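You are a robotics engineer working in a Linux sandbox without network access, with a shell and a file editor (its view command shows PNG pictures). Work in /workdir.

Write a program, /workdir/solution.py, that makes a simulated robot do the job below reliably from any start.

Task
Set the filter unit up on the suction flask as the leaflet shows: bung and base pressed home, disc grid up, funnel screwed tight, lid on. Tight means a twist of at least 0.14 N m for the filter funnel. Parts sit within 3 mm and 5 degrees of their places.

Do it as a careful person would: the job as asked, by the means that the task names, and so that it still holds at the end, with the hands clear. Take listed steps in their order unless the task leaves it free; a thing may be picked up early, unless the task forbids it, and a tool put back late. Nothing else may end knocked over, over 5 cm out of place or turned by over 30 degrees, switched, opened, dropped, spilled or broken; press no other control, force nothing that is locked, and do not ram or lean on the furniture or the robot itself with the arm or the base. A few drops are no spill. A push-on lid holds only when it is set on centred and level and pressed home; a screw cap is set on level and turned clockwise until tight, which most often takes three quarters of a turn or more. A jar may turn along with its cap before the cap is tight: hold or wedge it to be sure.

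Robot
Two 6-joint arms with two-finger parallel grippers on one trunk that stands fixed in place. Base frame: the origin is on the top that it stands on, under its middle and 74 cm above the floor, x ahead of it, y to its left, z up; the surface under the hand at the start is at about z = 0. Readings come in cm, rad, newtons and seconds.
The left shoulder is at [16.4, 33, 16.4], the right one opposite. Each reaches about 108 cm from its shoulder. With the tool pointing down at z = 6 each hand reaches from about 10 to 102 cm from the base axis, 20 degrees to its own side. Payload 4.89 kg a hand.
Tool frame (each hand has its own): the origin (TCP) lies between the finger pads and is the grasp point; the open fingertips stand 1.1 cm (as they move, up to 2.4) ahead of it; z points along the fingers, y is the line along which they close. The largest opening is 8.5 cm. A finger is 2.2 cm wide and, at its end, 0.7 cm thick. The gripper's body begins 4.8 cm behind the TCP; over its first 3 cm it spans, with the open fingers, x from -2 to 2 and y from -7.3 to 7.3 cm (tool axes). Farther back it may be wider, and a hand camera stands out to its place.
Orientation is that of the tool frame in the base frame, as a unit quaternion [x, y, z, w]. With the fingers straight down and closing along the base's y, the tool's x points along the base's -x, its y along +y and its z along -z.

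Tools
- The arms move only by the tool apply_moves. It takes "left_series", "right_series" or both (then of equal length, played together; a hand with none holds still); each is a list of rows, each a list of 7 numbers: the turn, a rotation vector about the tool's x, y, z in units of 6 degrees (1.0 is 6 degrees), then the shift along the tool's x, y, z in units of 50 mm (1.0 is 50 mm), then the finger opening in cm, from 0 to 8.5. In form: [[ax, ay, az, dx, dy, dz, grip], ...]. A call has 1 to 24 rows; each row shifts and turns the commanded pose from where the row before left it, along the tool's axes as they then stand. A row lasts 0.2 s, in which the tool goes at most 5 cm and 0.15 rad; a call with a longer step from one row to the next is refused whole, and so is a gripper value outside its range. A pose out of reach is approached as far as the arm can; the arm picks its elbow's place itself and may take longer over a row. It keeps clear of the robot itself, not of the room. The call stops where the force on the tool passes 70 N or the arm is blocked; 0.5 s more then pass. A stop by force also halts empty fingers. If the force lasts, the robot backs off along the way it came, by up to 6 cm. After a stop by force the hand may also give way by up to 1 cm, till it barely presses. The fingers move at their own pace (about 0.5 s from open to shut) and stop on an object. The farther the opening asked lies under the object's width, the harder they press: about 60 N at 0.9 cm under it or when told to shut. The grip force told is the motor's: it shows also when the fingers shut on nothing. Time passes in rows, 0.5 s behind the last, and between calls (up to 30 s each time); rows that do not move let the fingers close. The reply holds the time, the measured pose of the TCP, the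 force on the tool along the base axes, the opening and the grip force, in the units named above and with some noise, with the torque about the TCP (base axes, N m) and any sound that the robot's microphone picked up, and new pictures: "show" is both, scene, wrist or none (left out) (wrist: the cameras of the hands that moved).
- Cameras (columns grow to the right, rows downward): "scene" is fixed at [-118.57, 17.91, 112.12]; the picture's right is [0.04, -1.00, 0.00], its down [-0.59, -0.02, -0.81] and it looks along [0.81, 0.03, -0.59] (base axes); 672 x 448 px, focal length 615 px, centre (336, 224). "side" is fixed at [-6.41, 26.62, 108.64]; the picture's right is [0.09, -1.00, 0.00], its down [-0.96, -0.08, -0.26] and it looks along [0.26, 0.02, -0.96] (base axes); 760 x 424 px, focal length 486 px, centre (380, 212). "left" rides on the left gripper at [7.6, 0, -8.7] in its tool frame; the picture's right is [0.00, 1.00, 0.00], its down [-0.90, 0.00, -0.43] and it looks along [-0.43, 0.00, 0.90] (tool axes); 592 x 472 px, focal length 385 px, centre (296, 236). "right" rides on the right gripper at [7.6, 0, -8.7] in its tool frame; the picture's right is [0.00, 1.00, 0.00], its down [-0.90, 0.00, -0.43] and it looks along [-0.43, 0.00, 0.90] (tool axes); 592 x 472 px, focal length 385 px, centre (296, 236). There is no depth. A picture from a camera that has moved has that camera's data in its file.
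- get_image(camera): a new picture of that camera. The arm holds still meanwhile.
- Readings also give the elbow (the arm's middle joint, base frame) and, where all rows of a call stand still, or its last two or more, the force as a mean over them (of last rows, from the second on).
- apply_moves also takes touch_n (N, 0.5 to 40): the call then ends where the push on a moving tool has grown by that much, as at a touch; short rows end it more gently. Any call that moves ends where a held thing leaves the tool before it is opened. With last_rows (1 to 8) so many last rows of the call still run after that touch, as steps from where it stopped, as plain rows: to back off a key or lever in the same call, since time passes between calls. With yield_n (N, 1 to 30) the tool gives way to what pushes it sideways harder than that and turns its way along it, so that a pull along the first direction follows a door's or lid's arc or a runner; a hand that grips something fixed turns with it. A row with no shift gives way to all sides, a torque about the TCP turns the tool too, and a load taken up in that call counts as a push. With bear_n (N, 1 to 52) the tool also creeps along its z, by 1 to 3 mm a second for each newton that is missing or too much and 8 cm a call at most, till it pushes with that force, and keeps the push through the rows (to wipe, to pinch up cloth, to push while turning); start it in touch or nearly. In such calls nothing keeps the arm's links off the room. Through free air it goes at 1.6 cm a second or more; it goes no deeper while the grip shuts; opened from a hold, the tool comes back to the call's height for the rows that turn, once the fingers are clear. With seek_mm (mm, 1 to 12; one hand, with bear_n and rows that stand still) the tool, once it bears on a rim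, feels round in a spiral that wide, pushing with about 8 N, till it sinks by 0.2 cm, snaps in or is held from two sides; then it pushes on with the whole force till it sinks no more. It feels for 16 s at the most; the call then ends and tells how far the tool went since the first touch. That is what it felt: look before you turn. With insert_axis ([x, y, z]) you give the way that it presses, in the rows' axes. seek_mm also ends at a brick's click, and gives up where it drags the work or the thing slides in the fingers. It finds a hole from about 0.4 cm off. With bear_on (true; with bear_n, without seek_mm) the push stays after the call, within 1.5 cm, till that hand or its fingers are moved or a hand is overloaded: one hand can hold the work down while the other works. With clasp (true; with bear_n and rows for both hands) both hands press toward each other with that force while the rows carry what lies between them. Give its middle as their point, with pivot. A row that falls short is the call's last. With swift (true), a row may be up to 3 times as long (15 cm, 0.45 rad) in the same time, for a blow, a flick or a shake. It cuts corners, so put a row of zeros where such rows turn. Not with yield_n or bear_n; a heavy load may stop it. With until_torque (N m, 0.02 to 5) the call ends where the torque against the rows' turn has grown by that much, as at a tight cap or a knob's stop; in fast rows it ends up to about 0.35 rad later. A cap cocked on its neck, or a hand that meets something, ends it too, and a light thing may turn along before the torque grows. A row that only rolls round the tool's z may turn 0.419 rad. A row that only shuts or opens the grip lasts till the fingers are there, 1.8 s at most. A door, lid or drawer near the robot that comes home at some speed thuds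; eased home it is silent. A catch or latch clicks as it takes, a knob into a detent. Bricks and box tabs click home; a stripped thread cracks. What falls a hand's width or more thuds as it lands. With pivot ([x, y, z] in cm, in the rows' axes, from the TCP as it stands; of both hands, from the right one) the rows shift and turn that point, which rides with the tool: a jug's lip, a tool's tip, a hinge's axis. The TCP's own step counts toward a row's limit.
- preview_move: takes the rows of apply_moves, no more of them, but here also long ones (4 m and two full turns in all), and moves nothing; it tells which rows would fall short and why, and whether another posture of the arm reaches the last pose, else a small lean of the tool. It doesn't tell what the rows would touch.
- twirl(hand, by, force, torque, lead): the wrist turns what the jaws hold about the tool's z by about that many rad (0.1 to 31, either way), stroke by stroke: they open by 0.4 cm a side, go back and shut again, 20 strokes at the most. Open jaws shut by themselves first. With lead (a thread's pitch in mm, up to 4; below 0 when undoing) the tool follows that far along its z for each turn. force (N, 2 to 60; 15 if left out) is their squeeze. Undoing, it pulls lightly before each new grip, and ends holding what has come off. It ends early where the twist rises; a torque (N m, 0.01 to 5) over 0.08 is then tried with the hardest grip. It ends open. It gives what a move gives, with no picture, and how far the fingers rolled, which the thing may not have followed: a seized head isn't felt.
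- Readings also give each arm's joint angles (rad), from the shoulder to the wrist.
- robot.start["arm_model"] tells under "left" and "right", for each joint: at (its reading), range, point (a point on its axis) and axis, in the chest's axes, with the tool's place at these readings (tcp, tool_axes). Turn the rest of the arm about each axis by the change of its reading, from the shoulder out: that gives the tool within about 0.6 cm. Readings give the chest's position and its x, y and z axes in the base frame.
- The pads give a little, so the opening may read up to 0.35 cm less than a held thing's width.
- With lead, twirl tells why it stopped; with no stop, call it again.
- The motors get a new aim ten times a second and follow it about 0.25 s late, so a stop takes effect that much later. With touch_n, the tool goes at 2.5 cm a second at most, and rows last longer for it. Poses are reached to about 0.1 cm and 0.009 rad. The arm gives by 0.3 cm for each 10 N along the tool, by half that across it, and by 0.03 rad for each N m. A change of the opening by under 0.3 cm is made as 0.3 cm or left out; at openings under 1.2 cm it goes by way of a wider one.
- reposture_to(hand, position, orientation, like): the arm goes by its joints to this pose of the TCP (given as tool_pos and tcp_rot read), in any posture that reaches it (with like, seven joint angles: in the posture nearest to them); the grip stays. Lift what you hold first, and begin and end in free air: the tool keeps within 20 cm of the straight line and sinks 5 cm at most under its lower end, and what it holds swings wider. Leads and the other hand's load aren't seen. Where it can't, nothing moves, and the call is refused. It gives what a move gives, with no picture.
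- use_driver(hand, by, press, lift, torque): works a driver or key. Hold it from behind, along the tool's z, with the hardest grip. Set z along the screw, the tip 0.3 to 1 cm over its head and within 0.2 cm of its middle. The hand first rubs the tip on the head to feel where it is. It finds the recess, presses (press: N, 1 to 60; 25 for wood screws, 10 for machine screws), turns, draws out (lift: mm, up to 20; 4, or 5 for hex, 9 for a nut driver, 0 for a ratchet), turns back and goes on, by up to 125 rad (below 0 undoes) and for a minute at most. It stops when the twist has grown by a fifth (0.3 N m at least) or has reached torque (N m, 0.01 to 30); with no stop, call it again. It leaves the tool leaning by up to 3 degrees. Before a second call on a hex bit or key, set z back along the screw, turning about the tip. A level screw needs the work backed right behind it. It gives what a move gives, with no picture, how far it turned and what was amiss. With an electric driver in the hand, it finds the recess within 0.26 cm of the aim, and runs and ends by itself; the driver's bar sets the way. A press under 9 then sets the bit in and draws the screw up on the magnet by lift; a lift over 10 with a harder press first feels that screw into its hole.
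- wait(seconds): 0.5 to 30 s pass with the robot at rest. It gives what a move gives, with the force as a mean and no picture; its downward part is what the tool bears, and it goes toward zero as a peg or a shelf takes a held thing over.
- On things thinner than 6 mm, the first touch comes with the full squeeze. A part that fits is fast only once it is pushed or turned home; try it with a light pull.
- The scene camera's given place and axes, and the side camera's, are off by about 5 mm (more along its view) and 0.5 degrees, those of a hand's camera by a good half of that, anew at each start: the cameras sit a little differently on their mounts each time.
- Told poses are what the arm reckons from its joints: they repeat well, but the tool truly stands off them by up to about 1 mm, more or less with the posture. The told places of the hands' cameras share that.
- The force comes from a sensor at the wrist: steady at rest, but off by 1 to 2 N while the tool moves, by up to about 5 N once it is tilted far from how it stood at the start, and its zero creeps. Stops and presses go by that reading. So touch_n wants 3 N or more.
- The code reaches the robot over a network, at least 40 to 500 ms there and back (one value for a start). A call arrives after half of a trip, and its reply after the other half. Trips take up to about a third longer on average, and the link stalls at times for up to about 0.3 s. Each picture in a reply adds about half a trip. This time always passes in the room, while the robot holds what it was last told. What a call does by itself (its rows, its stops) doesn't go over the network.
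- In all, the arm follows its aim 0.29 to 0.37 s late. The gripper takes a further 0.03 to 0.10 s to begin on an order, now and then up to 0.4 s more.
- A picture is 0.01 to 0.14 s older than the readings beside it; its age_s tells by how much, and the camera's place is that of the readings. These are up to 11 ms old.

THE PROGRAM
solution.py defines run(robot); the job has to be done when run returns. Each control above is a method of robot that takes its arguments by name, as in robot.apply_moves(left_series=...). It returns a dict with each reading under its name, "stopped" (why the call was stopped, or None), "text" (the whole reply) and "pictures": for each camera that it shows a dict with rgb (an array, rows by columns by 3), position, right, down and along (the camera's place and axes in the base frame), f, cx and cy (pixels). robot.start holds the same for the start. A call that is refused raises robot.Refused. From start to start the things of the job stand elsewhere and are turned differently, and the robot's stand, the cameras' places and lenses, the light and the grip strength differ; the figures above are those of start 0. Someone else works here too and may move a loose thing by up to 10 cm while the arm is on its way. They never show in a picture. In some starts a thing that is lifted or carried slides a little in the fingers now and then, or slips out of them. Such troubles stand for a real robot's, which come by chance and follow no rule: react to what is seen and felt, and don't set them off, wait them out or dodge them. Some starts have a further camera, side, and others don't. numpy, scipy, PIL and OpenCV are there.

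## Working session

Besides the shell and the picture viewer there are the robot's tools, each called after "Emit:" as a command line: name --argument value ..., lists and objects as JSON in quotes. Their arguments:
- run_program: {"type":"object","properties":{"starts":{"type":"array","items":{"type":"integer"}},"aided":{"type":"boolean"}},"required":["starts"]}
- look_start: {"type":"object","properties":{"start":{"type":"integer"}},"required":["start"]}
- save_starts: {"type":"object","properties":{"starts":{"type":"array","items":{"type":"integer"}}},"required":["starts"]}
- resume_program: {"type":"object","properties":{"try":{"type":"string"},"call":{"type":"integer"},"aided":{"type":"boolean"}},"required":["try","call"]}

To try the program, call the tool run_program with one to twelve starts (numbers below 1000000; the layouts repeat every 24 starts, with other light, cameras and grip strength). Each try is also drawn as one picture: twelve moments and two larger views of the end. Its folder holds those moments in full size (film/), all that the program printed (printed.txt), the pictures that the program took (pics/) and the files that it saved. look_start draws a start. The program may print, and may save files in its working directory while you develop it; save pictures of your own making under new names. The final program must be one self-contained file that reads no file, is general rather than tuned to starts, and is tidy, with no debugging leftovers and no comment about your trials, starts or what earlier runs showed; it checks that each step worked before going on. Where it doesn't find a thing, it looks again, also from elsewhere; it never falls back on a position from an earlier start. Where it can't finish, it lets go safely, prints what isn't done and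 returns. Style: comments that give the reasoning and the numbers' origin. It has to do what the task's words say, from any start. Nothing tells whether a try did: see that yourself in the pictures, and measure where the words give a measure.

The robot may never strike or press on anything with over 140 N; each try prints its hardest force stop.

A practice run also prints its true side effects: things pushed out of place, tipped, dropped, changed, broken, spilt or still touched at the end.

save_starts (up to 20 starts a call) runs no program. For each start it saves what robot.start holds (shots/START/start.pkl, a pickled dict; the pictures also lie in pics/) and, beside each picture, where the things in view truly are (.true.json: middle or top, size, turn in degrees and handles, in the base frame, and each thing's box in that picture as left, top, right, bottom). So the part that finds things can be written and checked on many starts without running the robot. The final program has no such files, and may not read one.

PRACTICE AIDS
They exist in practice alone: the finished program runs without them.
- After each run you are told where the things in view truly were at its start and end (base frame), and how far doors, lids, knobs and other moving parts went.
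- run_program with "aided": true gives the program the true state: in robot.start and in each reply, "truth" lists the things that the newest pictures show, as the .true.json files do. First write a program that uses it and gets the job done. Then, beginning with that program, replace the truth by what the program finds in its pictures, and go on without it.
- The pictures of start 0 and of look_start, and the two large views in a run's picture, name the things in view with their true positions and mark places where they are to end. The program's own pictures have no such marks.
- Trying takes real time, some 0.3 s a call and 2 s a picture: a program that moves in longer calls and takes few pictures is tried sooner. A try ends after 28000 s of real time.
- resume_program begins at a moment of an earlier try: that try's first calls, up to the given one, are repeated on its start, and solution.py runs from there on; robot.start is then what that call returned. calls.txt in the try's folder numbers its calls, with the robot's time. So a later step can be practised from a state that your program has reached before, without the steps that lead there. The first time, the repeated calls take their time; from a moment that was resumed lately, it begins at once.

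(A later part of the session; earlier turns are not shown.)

```bash
cd /workdir; cat src/40_view.py src/50_fit.py src/52_parts.py
```

```text
# ---------------------------------------------------------------------------
# Pictures, and the map of the bench that is made from them.
# ---------------------------------------------------------------------------

# A hand camera in its tool frame, as the robot's description gives it.
CAMERA = frame([7.6, 0, -8.7], [-0.4316, 0, 0.902], Y)


class View:
    """A picture with its camera, and the robot's own balls, which hide a part of it."""

    def __init__(self, name, rgb, told, focal, centre, balls):
        self.name, self.focal, self.centre, self.balls = name, focal, centre, balls
        self.rgb, self.shape = rgb, rgb.shape[:2]
        self.told = told
        self.pose = told        # until the error of the camera's mount is known
        self.held = []          # the (solid, pose) of what the hand carries before its camera

    def edges(self):
        return Edges(self)

    def colours(self):
        return colour_masks(self)

    @property
    def eye(self):
        return self.pose[:3, 3]

    @property
    def tool(self):
        """Where the tool was that carries the camera."""
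        return self.told @ inv(CAMERA)

    def project(self, points):
        local = (points - self.eye) @ self.pose[:3, :3]
        return self.centre + self.focal * local[..., :2] / np.maximum(local[..., 2:], 1e-3)

    def rays(self, pixels):
        local = (np.asarray(pixels) - self.centre) / self.focal
        return local @ self.pose[:3, :2].T + self.pose[:3, 2]

    def at_height(self, pixels, height):
        rays = self.rays(pixels)
        return self.eye + rays * ((height - self.eye[2]) / rays[..., 2])[..., None]

    def homography(self, height):
        """From x and y on a level plane to pixels."""
        lens = np.diag([self.focal, self.focal, 1.0])
        lens[:2, 2] = self.centre
        return lens @ self.pose[:3, :3].T @ np.c_[X, Y, height * Z - self.eye]

    def inside(self, pixels, border=3):
        return np.all((pixels >= border) & (pixels <= np.array(self.shape[::-1]) - 1 - border), -1)

    def shows(self, points, border=3):
        """Which points lie in the picture with no part of the robot before them."""
        shown = self.inside(self.project(points), border)
        shown[shown] = ~behind_balls(self.eye, points[shown], self.balls)
        return shown

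    def hidden(self, points, things):
        """Which points lie behind any of some (solid, pose) pairs."""
        hidden = np.zeros(len(points), bool)
        for solid, pose in things:
            hidden |= solid.hides(apply(inv(pose), points), apply(inv(pose), self.eye))
        return hidden

    def robot_mask(self):
        mask = np.zeros(self.shape, np.uint8)
        ring = np.array([heading(a) for a in circle(16)])
        for ball in self.balls:
            if (ball[:3] - self.eye) @ self.pose[:3, 2] > ball[3]:
                rim = apply(frame(ball[:3], ball[:3] - self.eye), 1.1 * ball[3] * ring)
                cv2.fillPoly(mask, [np.clip(self.project(rim), -9999, 9999).astype(np.int32)], 1)
        return cv2.dilate(mask, np.ones((9, 9), np.uint8)) > 0

    def grey(self):
        return self.rgb.astype(np.float32).mean(2)


def behind_balls(eye, points, balls):
    rays, offsets = unit(points - eye), balls[:, :3] - eye
    along = rays @ offsets.T
    chord = balls[:, 3] ** 2 - norm(offsets) ** 2 + along ** 2
    return np.any((chord > 0) & (along > 0) & (along < norm(points - eye)[:, None]), 1)


def sample(image, pixels):
    """The image's values at pixels given as (rows, columns, 2)."""
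    return cv2.remap(image, pixels.astype(np.float32), None, cv2.INTER_LINEAR,
                     borderMode=cv2.BORDER_REPLICATE)


def detail(view):
    """The picture's fine pattern, its local energy, and the energy of mere grain."""
    grey = np.log(view.grey() + 12)
    pattern = cv2.GaussianBlur(grey, (0, 0), 0.9) - cv2.GaussianBlur(grey, (0, 0), 2.5)
    energy = cv2.blur(pattern * pattern, (7, 7))
    return pattern, energy, np.percentile(energy, 30)


def stereo(views):
    """Points on edges and print, from pictures taken a few cm apart.

    The others are laid over the first by way of level planes, from the floor
    up; a pixel takes the height at which they agree, if that height is unique.
    Also gives, for every second pixel, the greatest height that it may have.
    """
    first = views[0]
    own, energy, grain = detail(first)
    top = first.eye[2]
    heights = top - 1 / np.linspace(1 / (top + 85), 1 / (top - 33), 110)
    others = [(view, detail(view)[0] * ~view.robot_mask()) for view in views[1:]]
    cost = np.zeros((len(heights),) + own[::2, ::2].shape, np.float32)
    for k, height in enumerate(heights):
        for view, image in others:
            warp = view.homography(height) @ inv(first.homography(height))
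            laid = cv2.warpPerspective(image, warp, first.shape[::-1],
                                       flags=cv2.INTER_LINEAR | cv2.WARP_INVERSE_MAP)
            mismatch = cv2.blur((own - laid) ** 2, (7, 7))
            mismatch /= energy + cv2.blur(laid * laid, (7, 7)) + grain
            cost[k] += mismatch[::2, ::2] / len(others)
    index = np.arange(len(heights))[:, None, None]
    best, least = cost.argmin(0), cost.min(0)
    ceiling = np.where(least < 0.35, heights[np.max(index * (cost < least + 0.1), 0)], 99.0)
    rival = np.where(np.abs(index - best) > 4, cost, 9).min(0)
    rows, columns = np.nonzero((least < 0.15) & (rival > 2 * least + 0.12) & (best > 0)
                               & (best < len(heights) - 1)
                               & ((energy > 8 * grain) & ~first.robot_mask())[::2, ::2])
    k = best[rows, columns]
    before, at, after = (cost[k + d, rows, columns] for d in (-1, 0, 1))
    fine = k + 0.5 * (before - after) / (before - 2 * at + after + 1e-6)
    points = first.at_height(2.0 * np.c_[columns, rows], np.interp(fine, index.ravel(), heights))
    # Farther off than a metre, the error in depth passes a cell of the map.
    points = points[(points[:, 2] > 1.2) & (norm(points - first.eye) < 100)]
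    on_robot = norm(points[:, None] - first.balls[:, :3]) < first.balls[:, 3] + 1.8
    return points[~on_robot.any(1)], ceiling


PLACES = np.dstack([*np.indices(GRID_SIZE[:2]), np.zeros(GRID_SIZE[:2])]) + GRID_LOW
# From just under a shoulder's housing to just over a standing leaflet.
LEVELS = np.arange(9.0, 28.0, 2.0)
VOXELS = (PLACES[:, :, None] + LEVELS[:, None] * Z).astype(np.float32)


def within(radius, point):
    """The map's cells round a point."""
    return norm(PLACES[..., :2] - point[:2]) < radius


class BenchMap:
    """What stands on the bench, as heights.

    Stereo alone misses too much. So the space that the arms sweep counts as
    occupied until a picture has looked through it, onto something plain or
    onto something that is measured to lie farther on.
    """

    def __init__(self, balls):
        self.points, self.rays = np.zeros((0, 3)), np.zeros((0, 3))
        self.doubt = np.ones(VOXELS.shape[:3], bool)
        self.tries = np.zeros(VOXELS.shape[:3], int)
        self.flask_found = False
        self.heights = self.field = None
        # Nothing else is where the robot starts, nor in the rim that its mask always hides.
        for ball in balls[balls[:, 2] < LEVELS[-1]]:
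            self.doubt[within(ball[3] + 2.5, ball)] = False

    def look_through(self, view, ceiling=99.0):
        _, energy, grain = detail(view)
        robot = view.robot_mask()[::2, ::2]
        ceiling = np.where((energy[::2, ::2] > 6 * grain) & ~robot, ceiling, 0.0)
        ceiling = ndimage.grey_dilation(ceiling, 5)     # allows for the error in the camera's pose
        pixels = view.project(VOXELS[self.doubt])
        inside = view.inside(pixels, 6)
        columns, rows = (pixels[inside] / 2).astype(int).T
        where = tuple(np.argwhere(self.doubt)[inside].T)
        self.tries[where] += ~robot[rows, columns] & (view.name in HANDS)
        self.doubt[where] = robot[rows, columns] | (LEVELS[where[2]] < ceiling[rows, columns])

    def add(self, views):
        points, ceiling = stereo(views)
        self.points = np.vstack([self.points, points])
        self.rays = np.vstack([self.rays, unit(points - views[0].eye)])
        self.look_through(views[0], ceiling)
        for view in views[1:]:
            self.look_through(view)

    def forget(self, cylinders):
        """Takes out the things that are kept track of by themselves."""
        # Stereo fattens an edge by up to 2 cm, and errs by more along the line of sight.
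        kept = np.all([distance_to_cylinders(self.points + along * self.rays, cylinders) > 2.2
                       for along in (-2, 0, 2, 4)], 0)
        self.points, self.rays = self.points[kept], self.rays[kept]
        self.doubt[self.doubt] = distance_to_cylinders(VOXELS[self.doubt], cylinders) > 4

    def measured(self):
        count = np.zeros(GRID_SIZE)
        np.add.at(count, cells(self.points), 1)
        # A real edge gives a run of points; a mismatch stands alone.
        solid = (count > 0) & (27 * ndimage.uniform_filter(count, 3) > 7.5)
        heights = np.max(solid * np.arange(GRID_SIZE[2]), 2).astype(float)
        return ndimage.grey_closing(heights, 5)     # blank faces between their edges

    def suspect(self, measured):
        """The doubtful voxels that could rest on others: nothing floats, and little overhangs."""
        suspect = self.doubt.copy()
        if self.flask_found:
            # The flask is the one slim thing that is tall enough to matter and hard to measure.
            feet = ndimage.grey_opening(suspect[..., 0], 3) | (measured >= LEVELS[0])
            islands = ndimage.label(ndimage.grey_dilation(feet, 3))[0]
            spans = [0] + [max(islands[box].shape) for box in ndimage.find_objects(islands)]
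            suspect[..., 0] &= np.array(spans)[islands] > 31
        for k in range(1, len(LEVELS)):
            suspect[..., k] &= ndimage.binary_dilation(suspect[..., k - 1], iterations=2)
        return suspect & (LEVELS > measured[..., None])

    def update(self):
        measured = self.measured()
        self.heights = np.maximum(measured, np.max(self.suspect(measured) * LEVELS, 2))
        self.field = distance_field(self.heights)
# ---------------------------------------------------------------------------
# Fitting the outline of a known shape to the edges in pictures.
# ---------------------------------------------------------------------------

class Solid:
    """A solid of revolution, given in (radius, height).

    rims are the circles that show as edges, walls the lines whose silhouettes
    do, and sections the polygons that can't be seen through.
    """

    GRAIN = 0.02

    def __init__(self, rims, walls, sections):
        self.rims, self.walls = np.array(rims, float), np.array(walls, float)
        self.sections = [np.array(section, float) for section in sections]
        mask = np.zeros((int(27 / self.GRAIN), int(5 / self.GRAIN)), np.uint8)
        for section in self.sections:
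            cv2.fillPoly(mask, [np.rint((section + [0, 1]) / self.GRAIN).astype(np.int32)], 1)
        self.mask = cv2.erode(mask, np.ones((5, 5), np.uint8)) > 0      # no rim hides itself

    @classmethod
    def stacked(cls, solids, heights):
        pairs = [(solid, np.array([0, z])) for solid, z in zip(solids, heights)]
        return cls(np.vstack([s.rims + up for s, up in pairs]),
                   np.vstack([s.walls + up for s, up in pairs]),
                   [section + up for s, up in pairs for section in s.sections])

    def hides(self, points, eye):
        # The steps along each ray begin short, for the thin walls next to a rim.
        ray = points[:, None] + unit(eye - points)[:, None] * np.arange(0.08, 4.6, 0.04)[:, None] ** 2
        rows = np.clip(np.rint((ray[..., 2] + 1) / self.GRAIN), 0, len(self.mask) - 1)
        columns = np.minimum(np.rint(norm(ray[..., :2]) / self.GRAIN), self.mask.shape[1] - 1)
        return self.mask[rows.astype(int), columns.astype(int)].any(1)

    def outline(self, eye):
        """Points on the edges that show from eye, and the edges' directions there."""
        spacing = np.clip(norm(eye) / 70, 0.25, 0.5)
        points, tangents = [], []
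        for r, z in self.rims:
            out = np.array([heading(a) for a in circle(int(2 * np.pi * r / spacing) + 1)])
            points.append(r * out + z * Z)
            tangents.append(np.cross(Z, out))
        for (r0, z0), (r1, z1) in self.walls:
            cosine = (r0 + (r1 - r0) / (z1 - z0) * (eye[2] - z0)) / max(norm(eye[:2]), 1e-3)
            for side in (-1, 1) if abs(cosine) < 0.97 else ():
                out = heading(np.arctan2(eye[1], eye[0]) + side * np.arccos(cosine))
                edge = straight_edge(r0 * out + z0 * Z, r1 * out + z1 * Z, spacing * 0.7)
                points.append(edge[0])
                tangents.append(edge[1])
        points, tangents = np.vstack(points), np.vstack(tangents)
        shown = ~self.hides(points, eye)
        return points[shown], tangents[shown]


def straight_edge(a, b, spacing):
    count = int(norm(b - a) / spacing) + 1
    return a + np.outer((np.arange(count) + 0.5) / count, b - a), np.tile(unit(b - a), (count, 1))


class Fingers:
    """The edges of both pads and their carriers that the hand's own camera sees."""

    # x, then y from the pad's face, then z from the tip.
    EDGES = np.array([[[-1.1, 0, -3.4], [-1.1, 0, -0.6]],
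                      [[-0.6, 0, 0], [0.6, 0, 0]],
                      [[0.92, 0.1, -0.11], [0.92, 0.6, -0.11]],
                      [[1.1, 0.65, -3.6], [1.1, 0.65, -1.0]],
                      [[1.1, 0.135, -3.6], [1.1, 0.135, -0.6]],
                      [[1.1, 0.2, -3.75], [1.1, 0.6, -3.75]]])

    def __init__(self, opening):
        self.tip = np.array([0, opening / 2, fingertip(opening)])

    def outline(self, eye):
        edges = [straight_edge(*(ends + self.tip) * [1, side, 1], 0.05 * np.sqrt(norm(ends[1] - ends[0])))
                 for ends in self.EDGES for side in (-1, 1)]
        return tuple(np.vstack(column) for column in zip(*edges))


class Edges:
    """The edges of one view."""

    def __init__(self, view):
        self.smooth = cv2.GaussianBlur(view.rgb.astype(np.float32), (0, 0), 0.8)
        gx, gy = (cv2.Sobel(self.smooth, -1, *order, scale=1 / 8) for order in ((1, 0), (0, 1)))
        xx, yy, xy = (cv2.GaussianBlur((a * b).sum(2), (0, 0), 1.2)
                      for a, b in ((gx, gx), (gy, gy), (gx, gy)))
        self.grain = np.percentile(xx + yy, 35) + 0.1
        # The gradient's direction at twice its angle, so that its sign drops out.
        self.bearing = np.dstack([xx - yy, 2 * xy]) / (xx + yy + 8 * self.grain)[..., None]

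    def agreement(self, pixels, normals):
        """Near 1 on a clear edge with that normal, 0 on plain ground, -1 across an edge."""
        nx, ny = normals[..., 0], normals[..., 1]
        bearing = sample(self.bearing, pixels)
        return bearing[..., 0] * (nx * nx - ny * ny) + bearing[..., 1] * 2 * nx * ny

    def nearest(self, pixels, normals, reach):
        """How far along each normal the likeliest edge lies, and how clear it is (0 to 1)."""
        steps = np.arange(-2 * reach - 1.5, 2 * reach + 1.6, 0.5)
        across = pixels[:, None] + steps[:, None] * normals[:, None]
        along = (normals[:, ::-1] * [1, -1])[:, None]
        profile = sum(sample(self.smooth, across + t * along) for t in (-2, -1, 0, 1, 2)) / 5
        slope = norm(profile[:, 2:] - profile[:, :-2])
        before, at, after, steps = slope[:, :-2], slope[:, 1:-1], slope[:, 2:], steps[2:-2]
        peak = (at >= before) & (at > after)
        choice = np.argmax(peak * np.sqrt(at) * np.exp(-0.5 * (steps / reach) ** 2), 1)
        before, at, after, peak = (a[np.arange(len(a)), choice] for a in (before, at, after, peak))
        fine = np.clip(0.25 * (before - after) / np.minimum(before - 2 * at + after, -1e-6), -0.3, 0.3)
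        return steps[choice] + fine, peak * at ** 2 / (at ** 2 + 8 * self.grain)


class Fit:
    """The pose of a shape that suits the views best, near a guess.

    spread tells how far the guess may be off: three shifts along the axes of
    the frame about, then three turns round them; 0 holds one fixed. others are
    the (solid, pose) pairs that may hide it. support is the share of the
    outline that lies on edges, and count how many of its points show.
    """

    def __init__(self, shape, guess, about, spread, views, others=(), samples=1500, polish=True):
        self.shape, self.guess, self.about = shape, guess, about
        self.spread, self.views, self.others = np.array(spread, float), views, others
        results = self.search(samples)
        if polish:
            results = [self.refine(start) for start in [np.zeros(6)] + [r[2] for r in results]]
        self.support, self.count, self.offset = max(
            results, key=lambda result: result[0] - 0.003 * np.sum(result[2] ** 2))
        self.pose = self.motion(self.offset) @ guess

    def motion(self, offsets):
        """The moves that offsets stand for; these are counted in spreads."""
        twists = offsets * self.spread
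        local = np.tile(np.eye(4), twists.shape[:-1] + (1, 1))
        local[..., :3, :3] = Rotation.from_rotvec(twists[..., 3:]).as_matrix()
        local[..., :3, 3] = twists[..., :3]
        return self.about @ local @ inv(self.about)

    def outlines(self, offset):
        """For each view: the points that show, their pixels and their normals."""
        pose = self.motion(offset) @ self.guess
        for view in self.views:
            points, tangents = self.shape.outline(apply(inv(pose), view.eye))
            points, tangents = apply(pose, points), tangents @ pose[:3, :3].T
            shown = view.shows(points) & ~view.hidden(points, [*self.others, *view.held])
            if shown.any():
                pixels = view.project(points[shown])
                along = unit(view.project((points + 0.05 * tangents)[shown]) - pixels)
                yield view, points[shown], pixels, along[:, ::-1] * [1, -1]

    @staticmethod
    def moved(view, motions, points):
        return view.project(points @ motions[:, :3, :3].transpose(0, 2, 1) + motions[:, None, :3, 3])

    def search(self, samples):
        """The best few of many random offsets, each with its rough support and count."""
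        offsets = np.random.default_rng(0).uniform(-2, 2, (samples, 6)) * (self.spread > 0)
        motions, score, count = self.motion(offsets), np.zeros(samples), 0
        for view, points, _, normals in self.outlines(np.zeros(6)):
            some = slice(None, None, len(points) // 120 + 1)
            pixels = self.moved(view, motions, points[some])
            score += view.edges.agreement(pixels, normals[some]).mean(1) * len(points)
            count += len(points)
        results = []
        for _ in range(3):
            best = np.argmax(score)
            results.append((score[best] / max(count, 20), count, offsets[best]))
            score[norm(offsets - offsets[best]) < 0.5] = -count
        return results

    def refine(self, offset):
        """Gauss-Newton steps onto the nearest edges, looking less far each time."""
        for reach in (3.0, 2.5, 2.0, 1.5, 1.2, 1.0, 1.0):
            matrix, pull, hits = np.eye(6), -offset, []
            nudges = self.motion(offset + 0.01 * np.eye(6)) @ inv(self.motion(offset))
            for view, points, pixels, normals in self.outlines(offset):
                slopes = np.sum((self.moved(view, nudges, points) - pixels) * normals, 2) / 0.01
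                misses, clear = view.edges.nearest(pixels, normals, reach)
                aligned = view.edges.agreement((pixels + misses[:, None] * normals)[None], normals)[0]
                weights = clear * (aligned > 0) / (1 + (misses / (0.7 * reach)) ** 2) ** 2
                # Neighbouring points err together, so that each counts as good to only 2 px.
                matrix += slopes * weights @ slopes.T / 4
                pull = pull + slopes @ (weights * misses) / 4
                hits += list(np.clip(1.5 * aligned, 0, 1) * clear * (np.abs(misses) < 1.3))
            offset = offset + np.linalg.solve(matrix, pull)
        return sum(hits) / max(len(hits), 20), len(hits), offset


def mount_of(views, opening):
    """Where a hand camera truly sits in the frame that it is told to have, by its own fingers."""
    # The fingers keep their place in the picture, so the mean washes out all else.
    mean = View(views[0].name, np.mean([view.rgb for view in views], 0), CAMERA,
                views[0].focal, views[0].centre, np.zeros((0, 4)))
    fit = Fit(Fingers(opening), np.eye(4), CAMERA, [0.3] * 3 + [0.3 * DEG] * 3, [mean], samples=6000)
    return inv(CAMERA) @ inv(fit.pose) @ CAMERA, fit.support
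# ---------------------------------------------------------------------------
# The parts, as measured in close-up pictures. Each stands as it is assembled,
# with its foot at height 0.
# ---------------------------------------------------------------------------

class Part:
    """A part of the unit.

    profile is its outside in (radius, height), and hollow goes on from there
    round the inside. rests are the tilts of its axis, in degrees, at which it
    can lie on the bench: one for each side of its convex hull.
    """

    def __init__(self, name, colour, profile, hollow, rims, rests, opaque=None):
        self.name, self.colour, self.rests = name, colour, rests
        self.profile = np.array(profile, float)
        self.radius, self.height = self.profile.max(0)
        self.walls = [(a, b) for a, b in zip(profile, profile[1:]) if b[1] - a[1] > 0.25]
        self.solid = Solid(rims, self.walls, [profile + hollow] if opaque is None else opaque)
        self.bulk = Solid([], [], [profile + [(0, self.height), (0, 0)]])    # for what it hides

    def middle(self, pose):
        return apply(pose, self.height / 2 * Z)

    def resting(self, spot, tilt, yaw):
        """Its pose on the bench, with its middle over spot."""
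        axis = np.sin(tilt) * heading(yaw) + np.cos(tilt) * Z
        lift = np.max(self.profile @ [np.sin(tilt), -np.cos(tilt)])
        return frame(flat(spot - self.height / 2 * axis) + lift * Z, axis)

    def cylinders(self, pose):
        return [cylinder(apply(pose, z0 * Z), apply(pose, z1 * Z), max(r0, r1))
                for (r0, z0), (r1, z1) in self.walls]


FLASK = Part("flask", None,
             profile=[(4.35, 0), (4.35, 0.2), (4.35, 0.4), (4.34, 0.6), (2.02, 7.4), (2.0, 10.6),
                      (2.12, 10.6), (2.12, 11.0)],
             hollow=[], opaque=[], rests=[0],
             rims=[(4.35, 0.5), (2.12, 11.0), (1.7, 11.0)])
BARB_HEIGHT, BARB_REACH = 8.2, 4.9      # the flask's hose barb
BUNG = Part("bung", "blue",
            profile=[(1.48, 0), (1.76, 1.3), (2.1, 1.3), (2.1, 2.7)],
            hollow=[(0.66, 2.7), (0.48, 2.4), (0.48, 0)], rests=[0, 64.5, 90, 180],
            rims=[(2.1, 2.7), (0.66, 2.7), (2.1, 1.3), (1.48, 0)])
BASE = Part("base", "orange",
            profile=[(0.34, 0), (0.485, 0.15), (0.485, 4.8), (1.1, 4.8), (1.1, 5.4), (0.9, 5.4), (2.75, 6.05),
                     (2.75, 7.15), (2.42, 7.15), (2.42, 8.2)],
            hollow=[(2.18, 8.2), (2.12, 7.8), (0, 7.8), (0, 0)], rests=[90, 67.5, 105, 180],
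            rims=[(2.42, 8.2), (2.18, 8.2), (2.75, 7.15), (2.75, 6.05), (1.1, 5.4), (1.1, 4.8), (0.34, 0)])
DISC = Part("disc", "white",
            profile=[(2.05, 0), (2.05, 0.9)], hollow=[(0, 0.9), (0, 0)], rests=[0, 90, 180],
            rims=[(1.99, 0.9), (2.05, 0)])
FUNNEL = Part("funnel", "orange",
              profile=[(2.88, 0), (2.88, 1.98), (2.42, 2.45), (2.73, 7.8)], hollow=[],
              opaque=[[(2.53, 0), (2.88, 0), (2.88, 1.98), (2.42, 2.45), (1.8, 2.45), (2.53, 1.5)]],
              rests=[91, 0, 180],
              rims=[(2.73, 7.8), (2.57, 7.8), (2.88, 1.98), (2.88, 0), (2.53, 0)])
LID = Part("lid", "white",
           profile=[(2.2, 0), (2.4, 0.6), (2.85, 0.6), (2.85, 1.0), (0.8, 1.0), (0.8, 2.6)],
           hollow=[(0, 2.6), (0, 0)], rests=[0, 142, 180],
           rims=[(2.85, 1.0), (2.85, 0.6), (0.75, 2.6), (2.2, 0)])
PARTS = [FLASK, BUNG, BASE, DISC, FUNNEL, LID]
```

```bash
cd /workdir; cat src/54_find.py src/56_holds.py src/60_rig.py src/70_survey.py
```

```text
# ---------------------------------------------------------------------------
# Finding a part on the bench.
# ---------------------------------------------------------------------------

IN_HOLDER = 0.6     # how high the base's foot is when its stem stands in the holder


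def colour_masks(view):
    """Where the picture is blue, orange or white; the grey bench gives the camera's cast."""
    logs = np.log(view.edges.smooth + 8)
    red, green, blue = np.moveaxis(logs - np.median(logs - logs[..., 1:2], axis=(0, 1)), 2, 0)
    # White is what is lighter than the bench round about, the dark robot left out.
    bench = (~view.robot_mask() & (np.abs(red - blue) < 0.15)).astype(np.float32)
    around = cv2.blur(green * bench, (181, 181)) / (cv2.blur(bench, (181, 181)) + 1e-6)
    masks = {"blue": blue - red > 0.45,
             "orange": (red - blue > 0.28) & (red - green < 0.55) & (red > green),
             "white": (green > around + 0.15) & (np.abs(red - blue) < 0.2)}
    return {name: mask.astype(np.float32) for name, mask in masks.items()}


def ring(radius, height, count):
    return np.array([radius * heading(a) + height * Z for a in circle(count)])


def outline_votes(view, places, solid):
    """How well an upright solid's outline lies on edges, at nine spots within each cell."""
    nudges = np.array([[x, y, 0] for x in (-1, 0, 1) for y in (-1, 0, 1)], np.float32) / 3
    votes, offsets = np.zeros((len(places), len(nudges))), flat(view.eye - places)
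    # The outline changes only slowly with the distance, and merely turns with the bearing.
    bands = np.rint(norm(offsets) / 6)
    for band in np.unique(bands):
        points, tangents = solid.outline(np.array([6 * band, 0, view.eye[2] - places[0, 2]]))
        some, toward = slice(None, None, len(points) // 45 + 1), unit(offsets[bands == band])
        axes = np.stack([toward, np.cross(Z, toward), Z + 0 * toward], 1)
        points = places[bands == band][:, None] + points[some] @ axes
        along = unit(view.project(points + 0.05 * tangents[some] @ axes) - view.project(points))
        for k, nudge in enumerate(nudges):
            votes[bands == band, k] = view.edges.agreement(
                view.project(points + nudge), along[..., ::-1] * [1, -1]).mean(1)
    return votes


def colour_votes(view, places, colour):
    """How much more of a colour there is at each place than round about it."""
    inner, outer = (sample(view.colours[colour], view.project(places[:, None] + ring(radius, 0, 12)))
                    for radius in (1.3, 6.0))
    return (inner.mean(1) - outer.mean(1))[:, None]


def likely_spots(views, region, votes, sought, height, least):
    """The peaks of the votes for something at a height, averaged over the views that show it."""
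    total, count = np.zeros((*GRID_SIZE[:2], 9)), np.full(GRID_SIZE[:2], 0.5)
    for view in views:
        shown = region.copy()
        shown[region] = covered(view, PLACES[region] + height * Z)
        if shown.any():
            total[shown] += votes(view, PLACES[shown] + height * Z, sought)
            count[shown] += 1
    score = total.max(2) / count
    spots = []
    while score.max() > least and len(spots) < 5:
        around = within(5, PLACES.reshape(-1, 3)[np.argmax(score)])
        spots.append(PLACES[around & (score > 0.8 * score.max())].mean(0))
        score[around] = 0
    return spots


def barb_showing(pose, views):
    """How plainly the flask's hose barb, a light bar, stands out from its neck in some direction."""
    out = np.array([heading(a) for a in circle(60)])[:, None]
    points = pose[:3, 3] + BARB_HEIGHT * Z + out * np.linspace(2.7, BARB_REACH - 0.4, 5)[:, None]
    total, count = 0, 1
    for view in views:
        aside = 0.9 * unit(np.cross(out, view.eye - points))
        middle, left, right = (np.log(sample(view.edges.smooth, view.project(points + k * aside)).mean(2) + 8)
                               for k in (0, -1, 1))
        shown = view.shows(points)
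        total += np.sum(shown * np.clip((middle - np.maximum(left, right)) / 0.12, 0, 1), 1)
        count += shown.sum(1)
    return np.max(total / count)


def painted(part, pose, views):
    """The share of the part's body that shows its colour."""
    if part is FLASK:
        return barb_showing(pose, views)
    if part is DISC:
        # Only its grid face is white.
        points = ring(1.3, part.height, 12)
        facing = [view for view in views if angle(view.eye - pose[:3, 3], pose[:3, 2]) < 1.35]
        if not facing:
            return 1 - max(painted_at(apply(pose, points), colour, views)
                           for colour in ("blue", "orange", "white"))
        views = facing
    else:
        points = np.vstack([ring(0.35 * (r0 + r1), (z0 + z1) / 2, 8) for (r0, z0), (r1, z1) in part.walls])
    return painted_at(apply(pose, points), part.colour, views)


def painted_at(points, colour, views):
    values = np.concatenate([sample(view.colours[colour], view.project(points)[None])[0][view.shows(points)]
                             for view in views])
    return values.sum() / max(len(values), 1)


def lies(pose):
    return abs(pose[2, 2]) < 0.95


def fit_on_bench(part, guess, views, off, turned, others=(), samples=1500, polish=True):
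    """Refines a resting pose that may be off by so many cm and turned by so many rad."""
    about = frame(part.middle(guess), Z, pose_heading(guess))
    spread = [off, off, 0.06, 0, 0.015 * lies(guess), turned * lies(guess)]
    fit = Fit(part.solid, guess, about, spread, views, others, samples, polish)
    fit.merit = fit.support * min(1.0, 1.25 * painted(part, fit.pose, views))
    return fit


def fit_any_rest(part, spot, views):
    """The best fit near a spot, however the part may lie."""
    groups = [[part.resting(spot, tilt * DEG, yaw) for yaw in circle(12 if tilt % 180 else 1)]
              for tilt in part.rests]
    if part is BASE:
        groups.append([shift(flat(spot) + IN_HOLDER * Z)])
    # Colour centres on the base's head and toward the funnel's collar, not on their middles.
    ahead = {BASE: 2.0, FUNNEL: -0.7}.get(part, 0.0)
    fits = []
    for guesses in groups:
        rough = [fit_on_bench(part, shift(-ahead * flat(guess[:3, 2])) @ guess, views[:3], 0.7, 0.15,
                              samples=500, polish=False) for guess in guesses]
        fits += [fit_on_bench(part, fit.pose, views, 0.25, 0.06, samples=300)
                 for fit in sorted(rough, key=lambda fit: -fit.merit)[:2] if fit.merit > 0.1 or not fits]
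    return max(fits, key=lambda fit: fit.merit)


def pose_heading(pose):
    return unit(flat(pose[:3, 2])) if lies(pose) else X


def best_views(views, point, heights, most):
    """The few views that show the surroundings of a point nearest and most completely."""
    around = point + ring(3.5, 2, 8)
    worth = [np.mean(covered(view, around) & ~screened(around, view.eye, heights)) ** 2
             / norm(view.eye - point) for view in views]
    return [views[k] for k in np.argsort(worth)[::-1][:most] if worth[k] > 0.004]


def screened(points, eye, heights):
    """Which of these points have something tall between them and the eye."""
    slope = (eye - points) / (eye[2] - points[..., 2:])
    return np.any([(heights[cells((points + slope * (z - points[..., 2:]))[..., :2])] > z)
                   & (points[..., 2] < z) & (z < eye[2]) for z in range(12, 26, 2)], 0)


def sightings(part, views, region, heights, standing=None):
    """The poses in a region that the part may have, as fits, the likeliest first.

    standing is the height of its foot, where it is known to stand upright.
    """
    spots = []
    # Glass and the disc's grey back have no colour to go by, and much else is white.
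    if standing is not None or part.colour in (None, "white"):
        spots += likely_spots(views, region, outline_votes, part.solid, standing or 0.0, 0.08)
    if standing is None and part.colour:
        spots += likely_spots(views, region, colour_votes, part.colour, min(part.height, 3.5), 0.2)
    if standing is None and part is BASE:
        spots += likely_spots(views, region, colour_votes, part.colour, IN_HOLDER + 7.5, 0.6)
    found = []
    for k, spot in enumerate(spots):
        near = best_views(views, spot + (standing or 0.0) * Z, heights, 4)
        if near and all(norm(spot - earlier) > 1.5 for earlier in spots[:k]):
            found.append(fit_any_rest(part, spot, near) if standing is None
                         else fit_on_bench(part, shift(spot + standing * Z), near, 0.5, 0))
    return sorted(found, key=lambda fit: -fit.merit)
# ---------------------------------------------------------------------------
# Where each part goes, and the ways to hold it.
# ---------------------------------------------------------------------------

# The part that takes it, and the heights of its foot over the bench: where it meets that part's
# rim, under which it has surely gone in, where it rests unpressed, and where it is home.
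Seat = collections.namedtuple("Seat", "carrier rim entered loose home")
SEATS = {BUNG: Seat(FLASK, 11.0, 10.3, 9.8, 9.7),
         BASE: Seat(BUNG, 12.4, 9.0, 7.7, 7.6),
         DISC: Seat(BASE, 15.8, 15.6, 15.4, 15.4),
         FUNNEL: Seat(BASE, 15.8, 15.5, 15.2, 14.75),
         LID: Seat(FUNNEL, 22.55, 22.25, 22.0, 22.0)}
PLAY = 1.8      # by how much the fingers open wider than what they go round


class Hold:
    """A way to hold a part, the same from every side of its axis.

    The pads meet it at height, where it has that width, depth behind their
    tips. lean is the angle between the fingers and the part's downward axis,
    positive with the camera toward its foot. Where the part is low, a leaning
    pad meets it aside from its middle, so that its corner stays off the bench.
    cost tells how unhandy the hold is for setting the part on; None if unfit.
    """

    def __init__(self, width, height, depth=0.0, aside=0.0, lean=0.0, cost=None):
        self.width, self.cost = width, cost
        self.contact = np.array([aside * np.sign(round(np.sin(2 * lean), 3)), 0, fingertip(width) - depth])
        # The tool in the part's frame.
        self.tool = shift(height * Z) @ turn(lean * Y) @ frame(np.zeros(3), -Z, X) @ shift(-self.contact)

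    def suits(self, part):
        """Whether the part stays off the palm, the knuckles and the camera."""
        balls = np.vstack([gripper_balls(self.width), CAMERA_BALLS])
        balls = balls[balls[:, 3] > 2]
        gaps = distance_to_cylinders(apply(self.tool, balls[:, :3]), part.cylinders(np.eye(4)))
        return np.all(gaps > balls[:, 3] + 0.3)


def holds_of(part):
    for degrees in range(-165, 181, 15):
        lean, steep = degrees * DEG, abs(degrees)
        # A long part's foot is seen best from a camera that leans toward it.
        long_cost = abs(degrees - 35) / 30 if steep <= 90 else None
        if part is BUNG:
            yield Hold(4.2, 2.05, 0.8, 0.3, lean, steep / 25 if steep <= 45 else None)
        if part is BASE:
            yield Hold(5.5, 6.4, 1.3, 0.0, lean, long_cost)
        if part is DISC:
            # The tips end 0.4 cm over its foot, which is as deep as it sinks into the base.
            yield Hold(4.1, 0.7 if steep <= 90 else 0.2, 0.3, 0.7, lean, 0 if steep == 0 else None)
        if part is FUNNEL:
            yield Hold(5.35, 6.0, 1.3, 0.0, lean, long_cost)
            yield Hold(5.76, 1.0, 1.2, 0.0, lean)
        if part is LID and steep <= 45:
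            yield Hold(1.6, 2.1, 0.8, 0.5, lean, steep / 20)
        if part is LID and steep > 45:
            yield Hold(5.7, 0.8, 0.6, 0.4, lean)


HOLDS = {part: [hold for hold in holds_of(part) if hold.suits(part)] for part in SEATS}
# ---------------------------------------------------------------------------
# Driving the robot.
# ---------------------------------------------------------------------------

def balls_along(cylinders):
    return np.array([np.r_[c[:3] + t * c[3:6], c[7]] for c in cylinders
                     for t in np.linspace(-c[6], c[6], int(2 * c[6] / c[7]) + 3)[1:-1]])


FIXED_BALLS = balls_along(MAST + COLUMN["left"] + COLUMN["right"])


class Rig:
    """The robot's calls and its latest readings, in terms of poses."""

    def __init__(self, robot):
        self.robot, self.readings = robot, robot.start
        self.grip = {hand: WIDE_OPEN for hand in HANDS}
        self.mount = {}     # for each hand camera, its true pose in the frame of the told one
        self.fixed_cameras = [name for name in robot.start["pictures"] if name not in HANDS]
        self.latest, self.sounds = {}, []
        self.open_handed = {hand: [] for hand in HANDS}     # views that show the fingers wide open

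    def joints(self, hand):
        return np.delete(self.readings[hand + "_joint angles"], 2)      # the third is a dummy

    def pose(self, hand):
        pose = shift(self.readings[hand + "_tool_pos"])
        pose[:3, :3] = Rotation.from_quat(self.readings[hand + "_tcp_rot"]).as_matrix()
        return pose

    def opening(self, hand):
        return float(np.clip(self.readings[hand + "_opening"], 0, WIDE_OPEN))

    def force(self, hand):
        return np.array(self.readings[hand + "_force"])

    def balls(self, **postures):
        """The whole robot as it stands, or with an arm in another posture."""
        balls = [FIXED_BALLS]
        for hand in HANDS:
            centres, radii = robot_balls(hand, postures.get(hand, self.joints(hand)),
                                         gripper_balls(self.opening(hand)))
            balls.append(np.c_[centres[0], radii])
        return np.vstack(balls)

    def look(self, camera):
        shot = self.robot.get_image(camera=camera)["pictures"][camera]
        view = View(camera, np.ascontiguousarray(shot["rgb"], np.uint8),
                    frame(shot["position"], shot["along"], shot["right"]), float(shot["f"]),
                    np.array([shot["cx"], shot["cy"]]) - 0.5, self.balls())    # pixels count from 0
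        view.pose = view.told @ self.mount.get(camera, np.eye(4))
        self.latest[camera] = view
        if camera in HANDS and self.opening(camera) > WIDE_OPEN - 0.1:
            self.open_handed[camera] = self.open_handed[camera][-30:] + [copy.copy(view)]
        return view

    def calibrate(self, hand):
        self.mount[hand] = mount_of(self.open_handed[hand], WIDE_OPEN)[0]

    def rows(self, hand, steps):
        return [[*map(float, rotvec(step) / (6 * DEG)), *map(float, step[:3, 3] / 5.0),
                 float(self.grip[hand])] for step in steps]

    def send(self, hand, steps, **options):
        """One call, of steps that each begin where the last ends. Gives why it stopped, or None."""
        self.readings = self.robot.apply_moves(**{hand + "_series": self.rows(hand, steps)}, **options)
        self.sounds += [text for text in self.readings["text"].split("\n") if text.startswith("heard")]
        return self.readings["stopped"]

    def follow(self, hand, poses):
        """Through free air along the poses. A last row at rest lets the arm catch up."""
        poses = [self.pose(hand), *poses, poses[-1]]
        steps = [inv(a) @ b for a, b in zip(poses, poses[1:])]
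        for k in range(0, len(steps), 24):
            stopped = self.send(hand, steps[k:k + 24])
            if stopped:
                raise Setback(stopped)
            if norm(self.pose(hand)[:3, 3] - poses[min(k + 24, len(steps))][:3, 3]) > 1.0:
                raise Setback("the arm fell short of its aim")

    def straight(self, hand, goal, stride=2.0):
        change = inv(self.pose(hand)) @ goal
        steps = int(max(norm(change[:3, 3]) / stride, norm(rotvec(change)) / 0.1)) + 1
        self.follow(hand, line(self.pose(hand), goal, steps))

    def along(self, hand, corners):
        """Along a route, coming to rest at each corner so that none is cut."""
        for a, b in zip(corners, corners[1:]):
            poses = [self.pose(hand)]
            fine = tool_poses(hand, between(a, b, 0.4))
            for pose in fine[:-1]:
                # Rows stay under the limits of 5 cm and 0.15 rad.
                step = inv(poses[-1]) @ pose
                if norm(step[:3, 3]) > 3.8 or np.trace(step) < 2 + 2 * np.cos(0.105):
                    poses.append(pose)
            self.follow(hand, poses[1:] + [fine[-1]])

    def feel(self, hand, way, stride, force):
        """Goes the way (base axes) until the push has grown by force. Tells whether it did."""
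        count = int(norm(way) / stride) + 1
        step = shift(way @ self.pose(hand)[:3, :3] / count)
        for done in range(0, count, 24):
            if self.send(hand, [step] * min(24, count - done), touch_n=force):
                return True
        return False

    def set_grip(self, hand, opening):
        self.grip[hand] = float(np.clip(opening, 0, WIDE_OPEN))
        return self.send(hand, [np.eye(4)] * 2)
# ---------------------------------------------------------------------------
# Looking the bench over.
# ---------------------------------------------------------------------------

LOOKOUT = 72.0      # height of the wrist while surveying: the fingers stay 20 cm above a leaflet


def covered(view, points):
    """Which points a view shows well inside its picture, and near enough to make things out."""
    return view.shows(points, 25) & (norm(points - view.eye) < 85)


def pan_toward(hand, point):
    """About the first joint's angle that brings the hand over a point."""
    offset = point * MIRROR[hand][:3] - SHOULDER
    return np.arctan2(offset[1], offset[0]) - 0.3


def stations(hand, pans):
    """Triples of tool poses, a few cm apart, that need no turn of the first joint between."""
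    triples = []
    # At the third and fourth of these the upper arm stands upright, where it meets nothing.
    wrists = [(14, LOOKOUT), (26, LOOKOUT), (35, LOOKOUT + 14), (43, LOOKOUT), (58, LOOKOUT)]
    for pan, (reach, height), bearing, lean in itertools.product(
            pans, wrists, circle(8), (0.05, 0.45, 0.8)):
        out = heading(pan) * MIRROR[hand][:3]
        side = heading(pan + np.pi / 2) * MIRROR[hand][:3]
        gaze = np.sin(lean) * heading(bearing) - np.cos(lean) * Z
        pose = frame(np.zeros(3), gaze, heading(bearing + np.pi / 2)) @ inv(CAMERA)
        wrist = flat(shoulder_of(hand)) + WRIST_SIDE * side + reach * out + height * Z
        pose[:3, 3] = wrist + TOOL_LINK * pose[:3, 2]
        triples.append([pose, shift(5.5 * out) @ pose, shift(7 * Z - 2 * out) @ pose])
    return np.array(triples)


class Survey:
    """Takes the hand cameras to wherever they show the most of what is still to be seen."""

    def __init__(self, rig, bench, space_of):
        self.rig, self.bench, self.space_of = rig, bench, space_of
        self.views, self.times_seen = [], np.zeros(GRID_SIZE[:2])

    def needs(self, wanted):
        """Sample points on ground not seen as often as wanted, and in doubtful space; and weights."""
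        ground = np.clip(wanted - self.times_seen, 0, 2)[::4, ::4] * 16
        # A small patch of doubt beside a shoulder keeps the whole arm from turning.
        matters = wanted ** 2 + 12 * sum(within(24, shoulder_of(hand)) for hand in HANDS)
        air = self.bench.suspect(self.bench.measured()) * 0.7 ** self.bench.tries
        air = (air * matters[..., None])[::2, ::2, ::4] * [2, 1, 0.5]
        return (np.vstack([PLACES[::4, ::4][ground > 0], VOXELS[::2, ::2, ::4][air > 0.6]]),
                np.r_[ground[ground > 0], air[air > 0.6]])

    def offers(self, space, points, weights, toward):
        """The stations that would show enough, each with its worth."""
        hand, now = space.hand, self.rig.joints(space.hand)
        facing = pan_toward(hand, toward)
        pans = [now[0], *np.arange(min(now[0], facing - 0.9), max(now[0], facing + 1.0), 0.45)]
        triples = stations(hand, pans)
        joints, room = space.rate(triples)
        fit = room > min(0.3, space.clearance(now) - 0.05)
        trial = copy.copy(self.rig.latest[hand])
        for poses, q in zip(triples[fit], joints[fit]):
            trial.pose, trial.balls = poses[0] @ CAMERA, self.rig.balls(**{hand: q[0]})
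            gain = weights @ covered(trial, points)
            if gain > 150 and not any(norm(view.eye - trial.eye) < 10 and angle(
                    view.pose[:3, 2], trial.pose[:3, 2]) < 0.3 for view in self.views):
                yield gain / (1 + norm((q[0] - now) * LEVER) / 600), space, q

    def visit_best(self, wanted, toward):
        """One more station; False if none helps."""
        rig, needs = self.rig, self.needs(wanted)
        offers = [offer for hand in HANDS for offer in self.offers(self.space_of(hand), *needs, toward)]
        for _, space, triple in sorted(offers, key=lambda offer: -offer[0]):
            route = Route(space, rig.joints(space.hand), triple[0], 2.5)
            if route.free(route.start, route.goal):
                views = []
                for joints in triple:
                    rig.along(space.hand, [rig.joints(space.hand), joints])
                    views.append(rig.look(space.hand))
                self.bench.add(views)
                self.bench.update()
                self.views.append(views[0])
                self.times_seen += covered(views[0], PLACES)
                return True
        return False

    def cover(self, wanted, most, toward):
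        """Visits stations until each cell was seen as often as wanted says."""
        for _ in range(most):
            if not self.visit_best(wanted, toward):
                break
        for camera in self.rig.fixed_cameras:
            self.bench.look_through(self.rig.look(camera))
        self.bench.update()
        for hand in HANDS:
            self.rig.calibrate(hand)
        for view in self.views:
            view.pose = view.told @ self.rig.mount[view.name]
```

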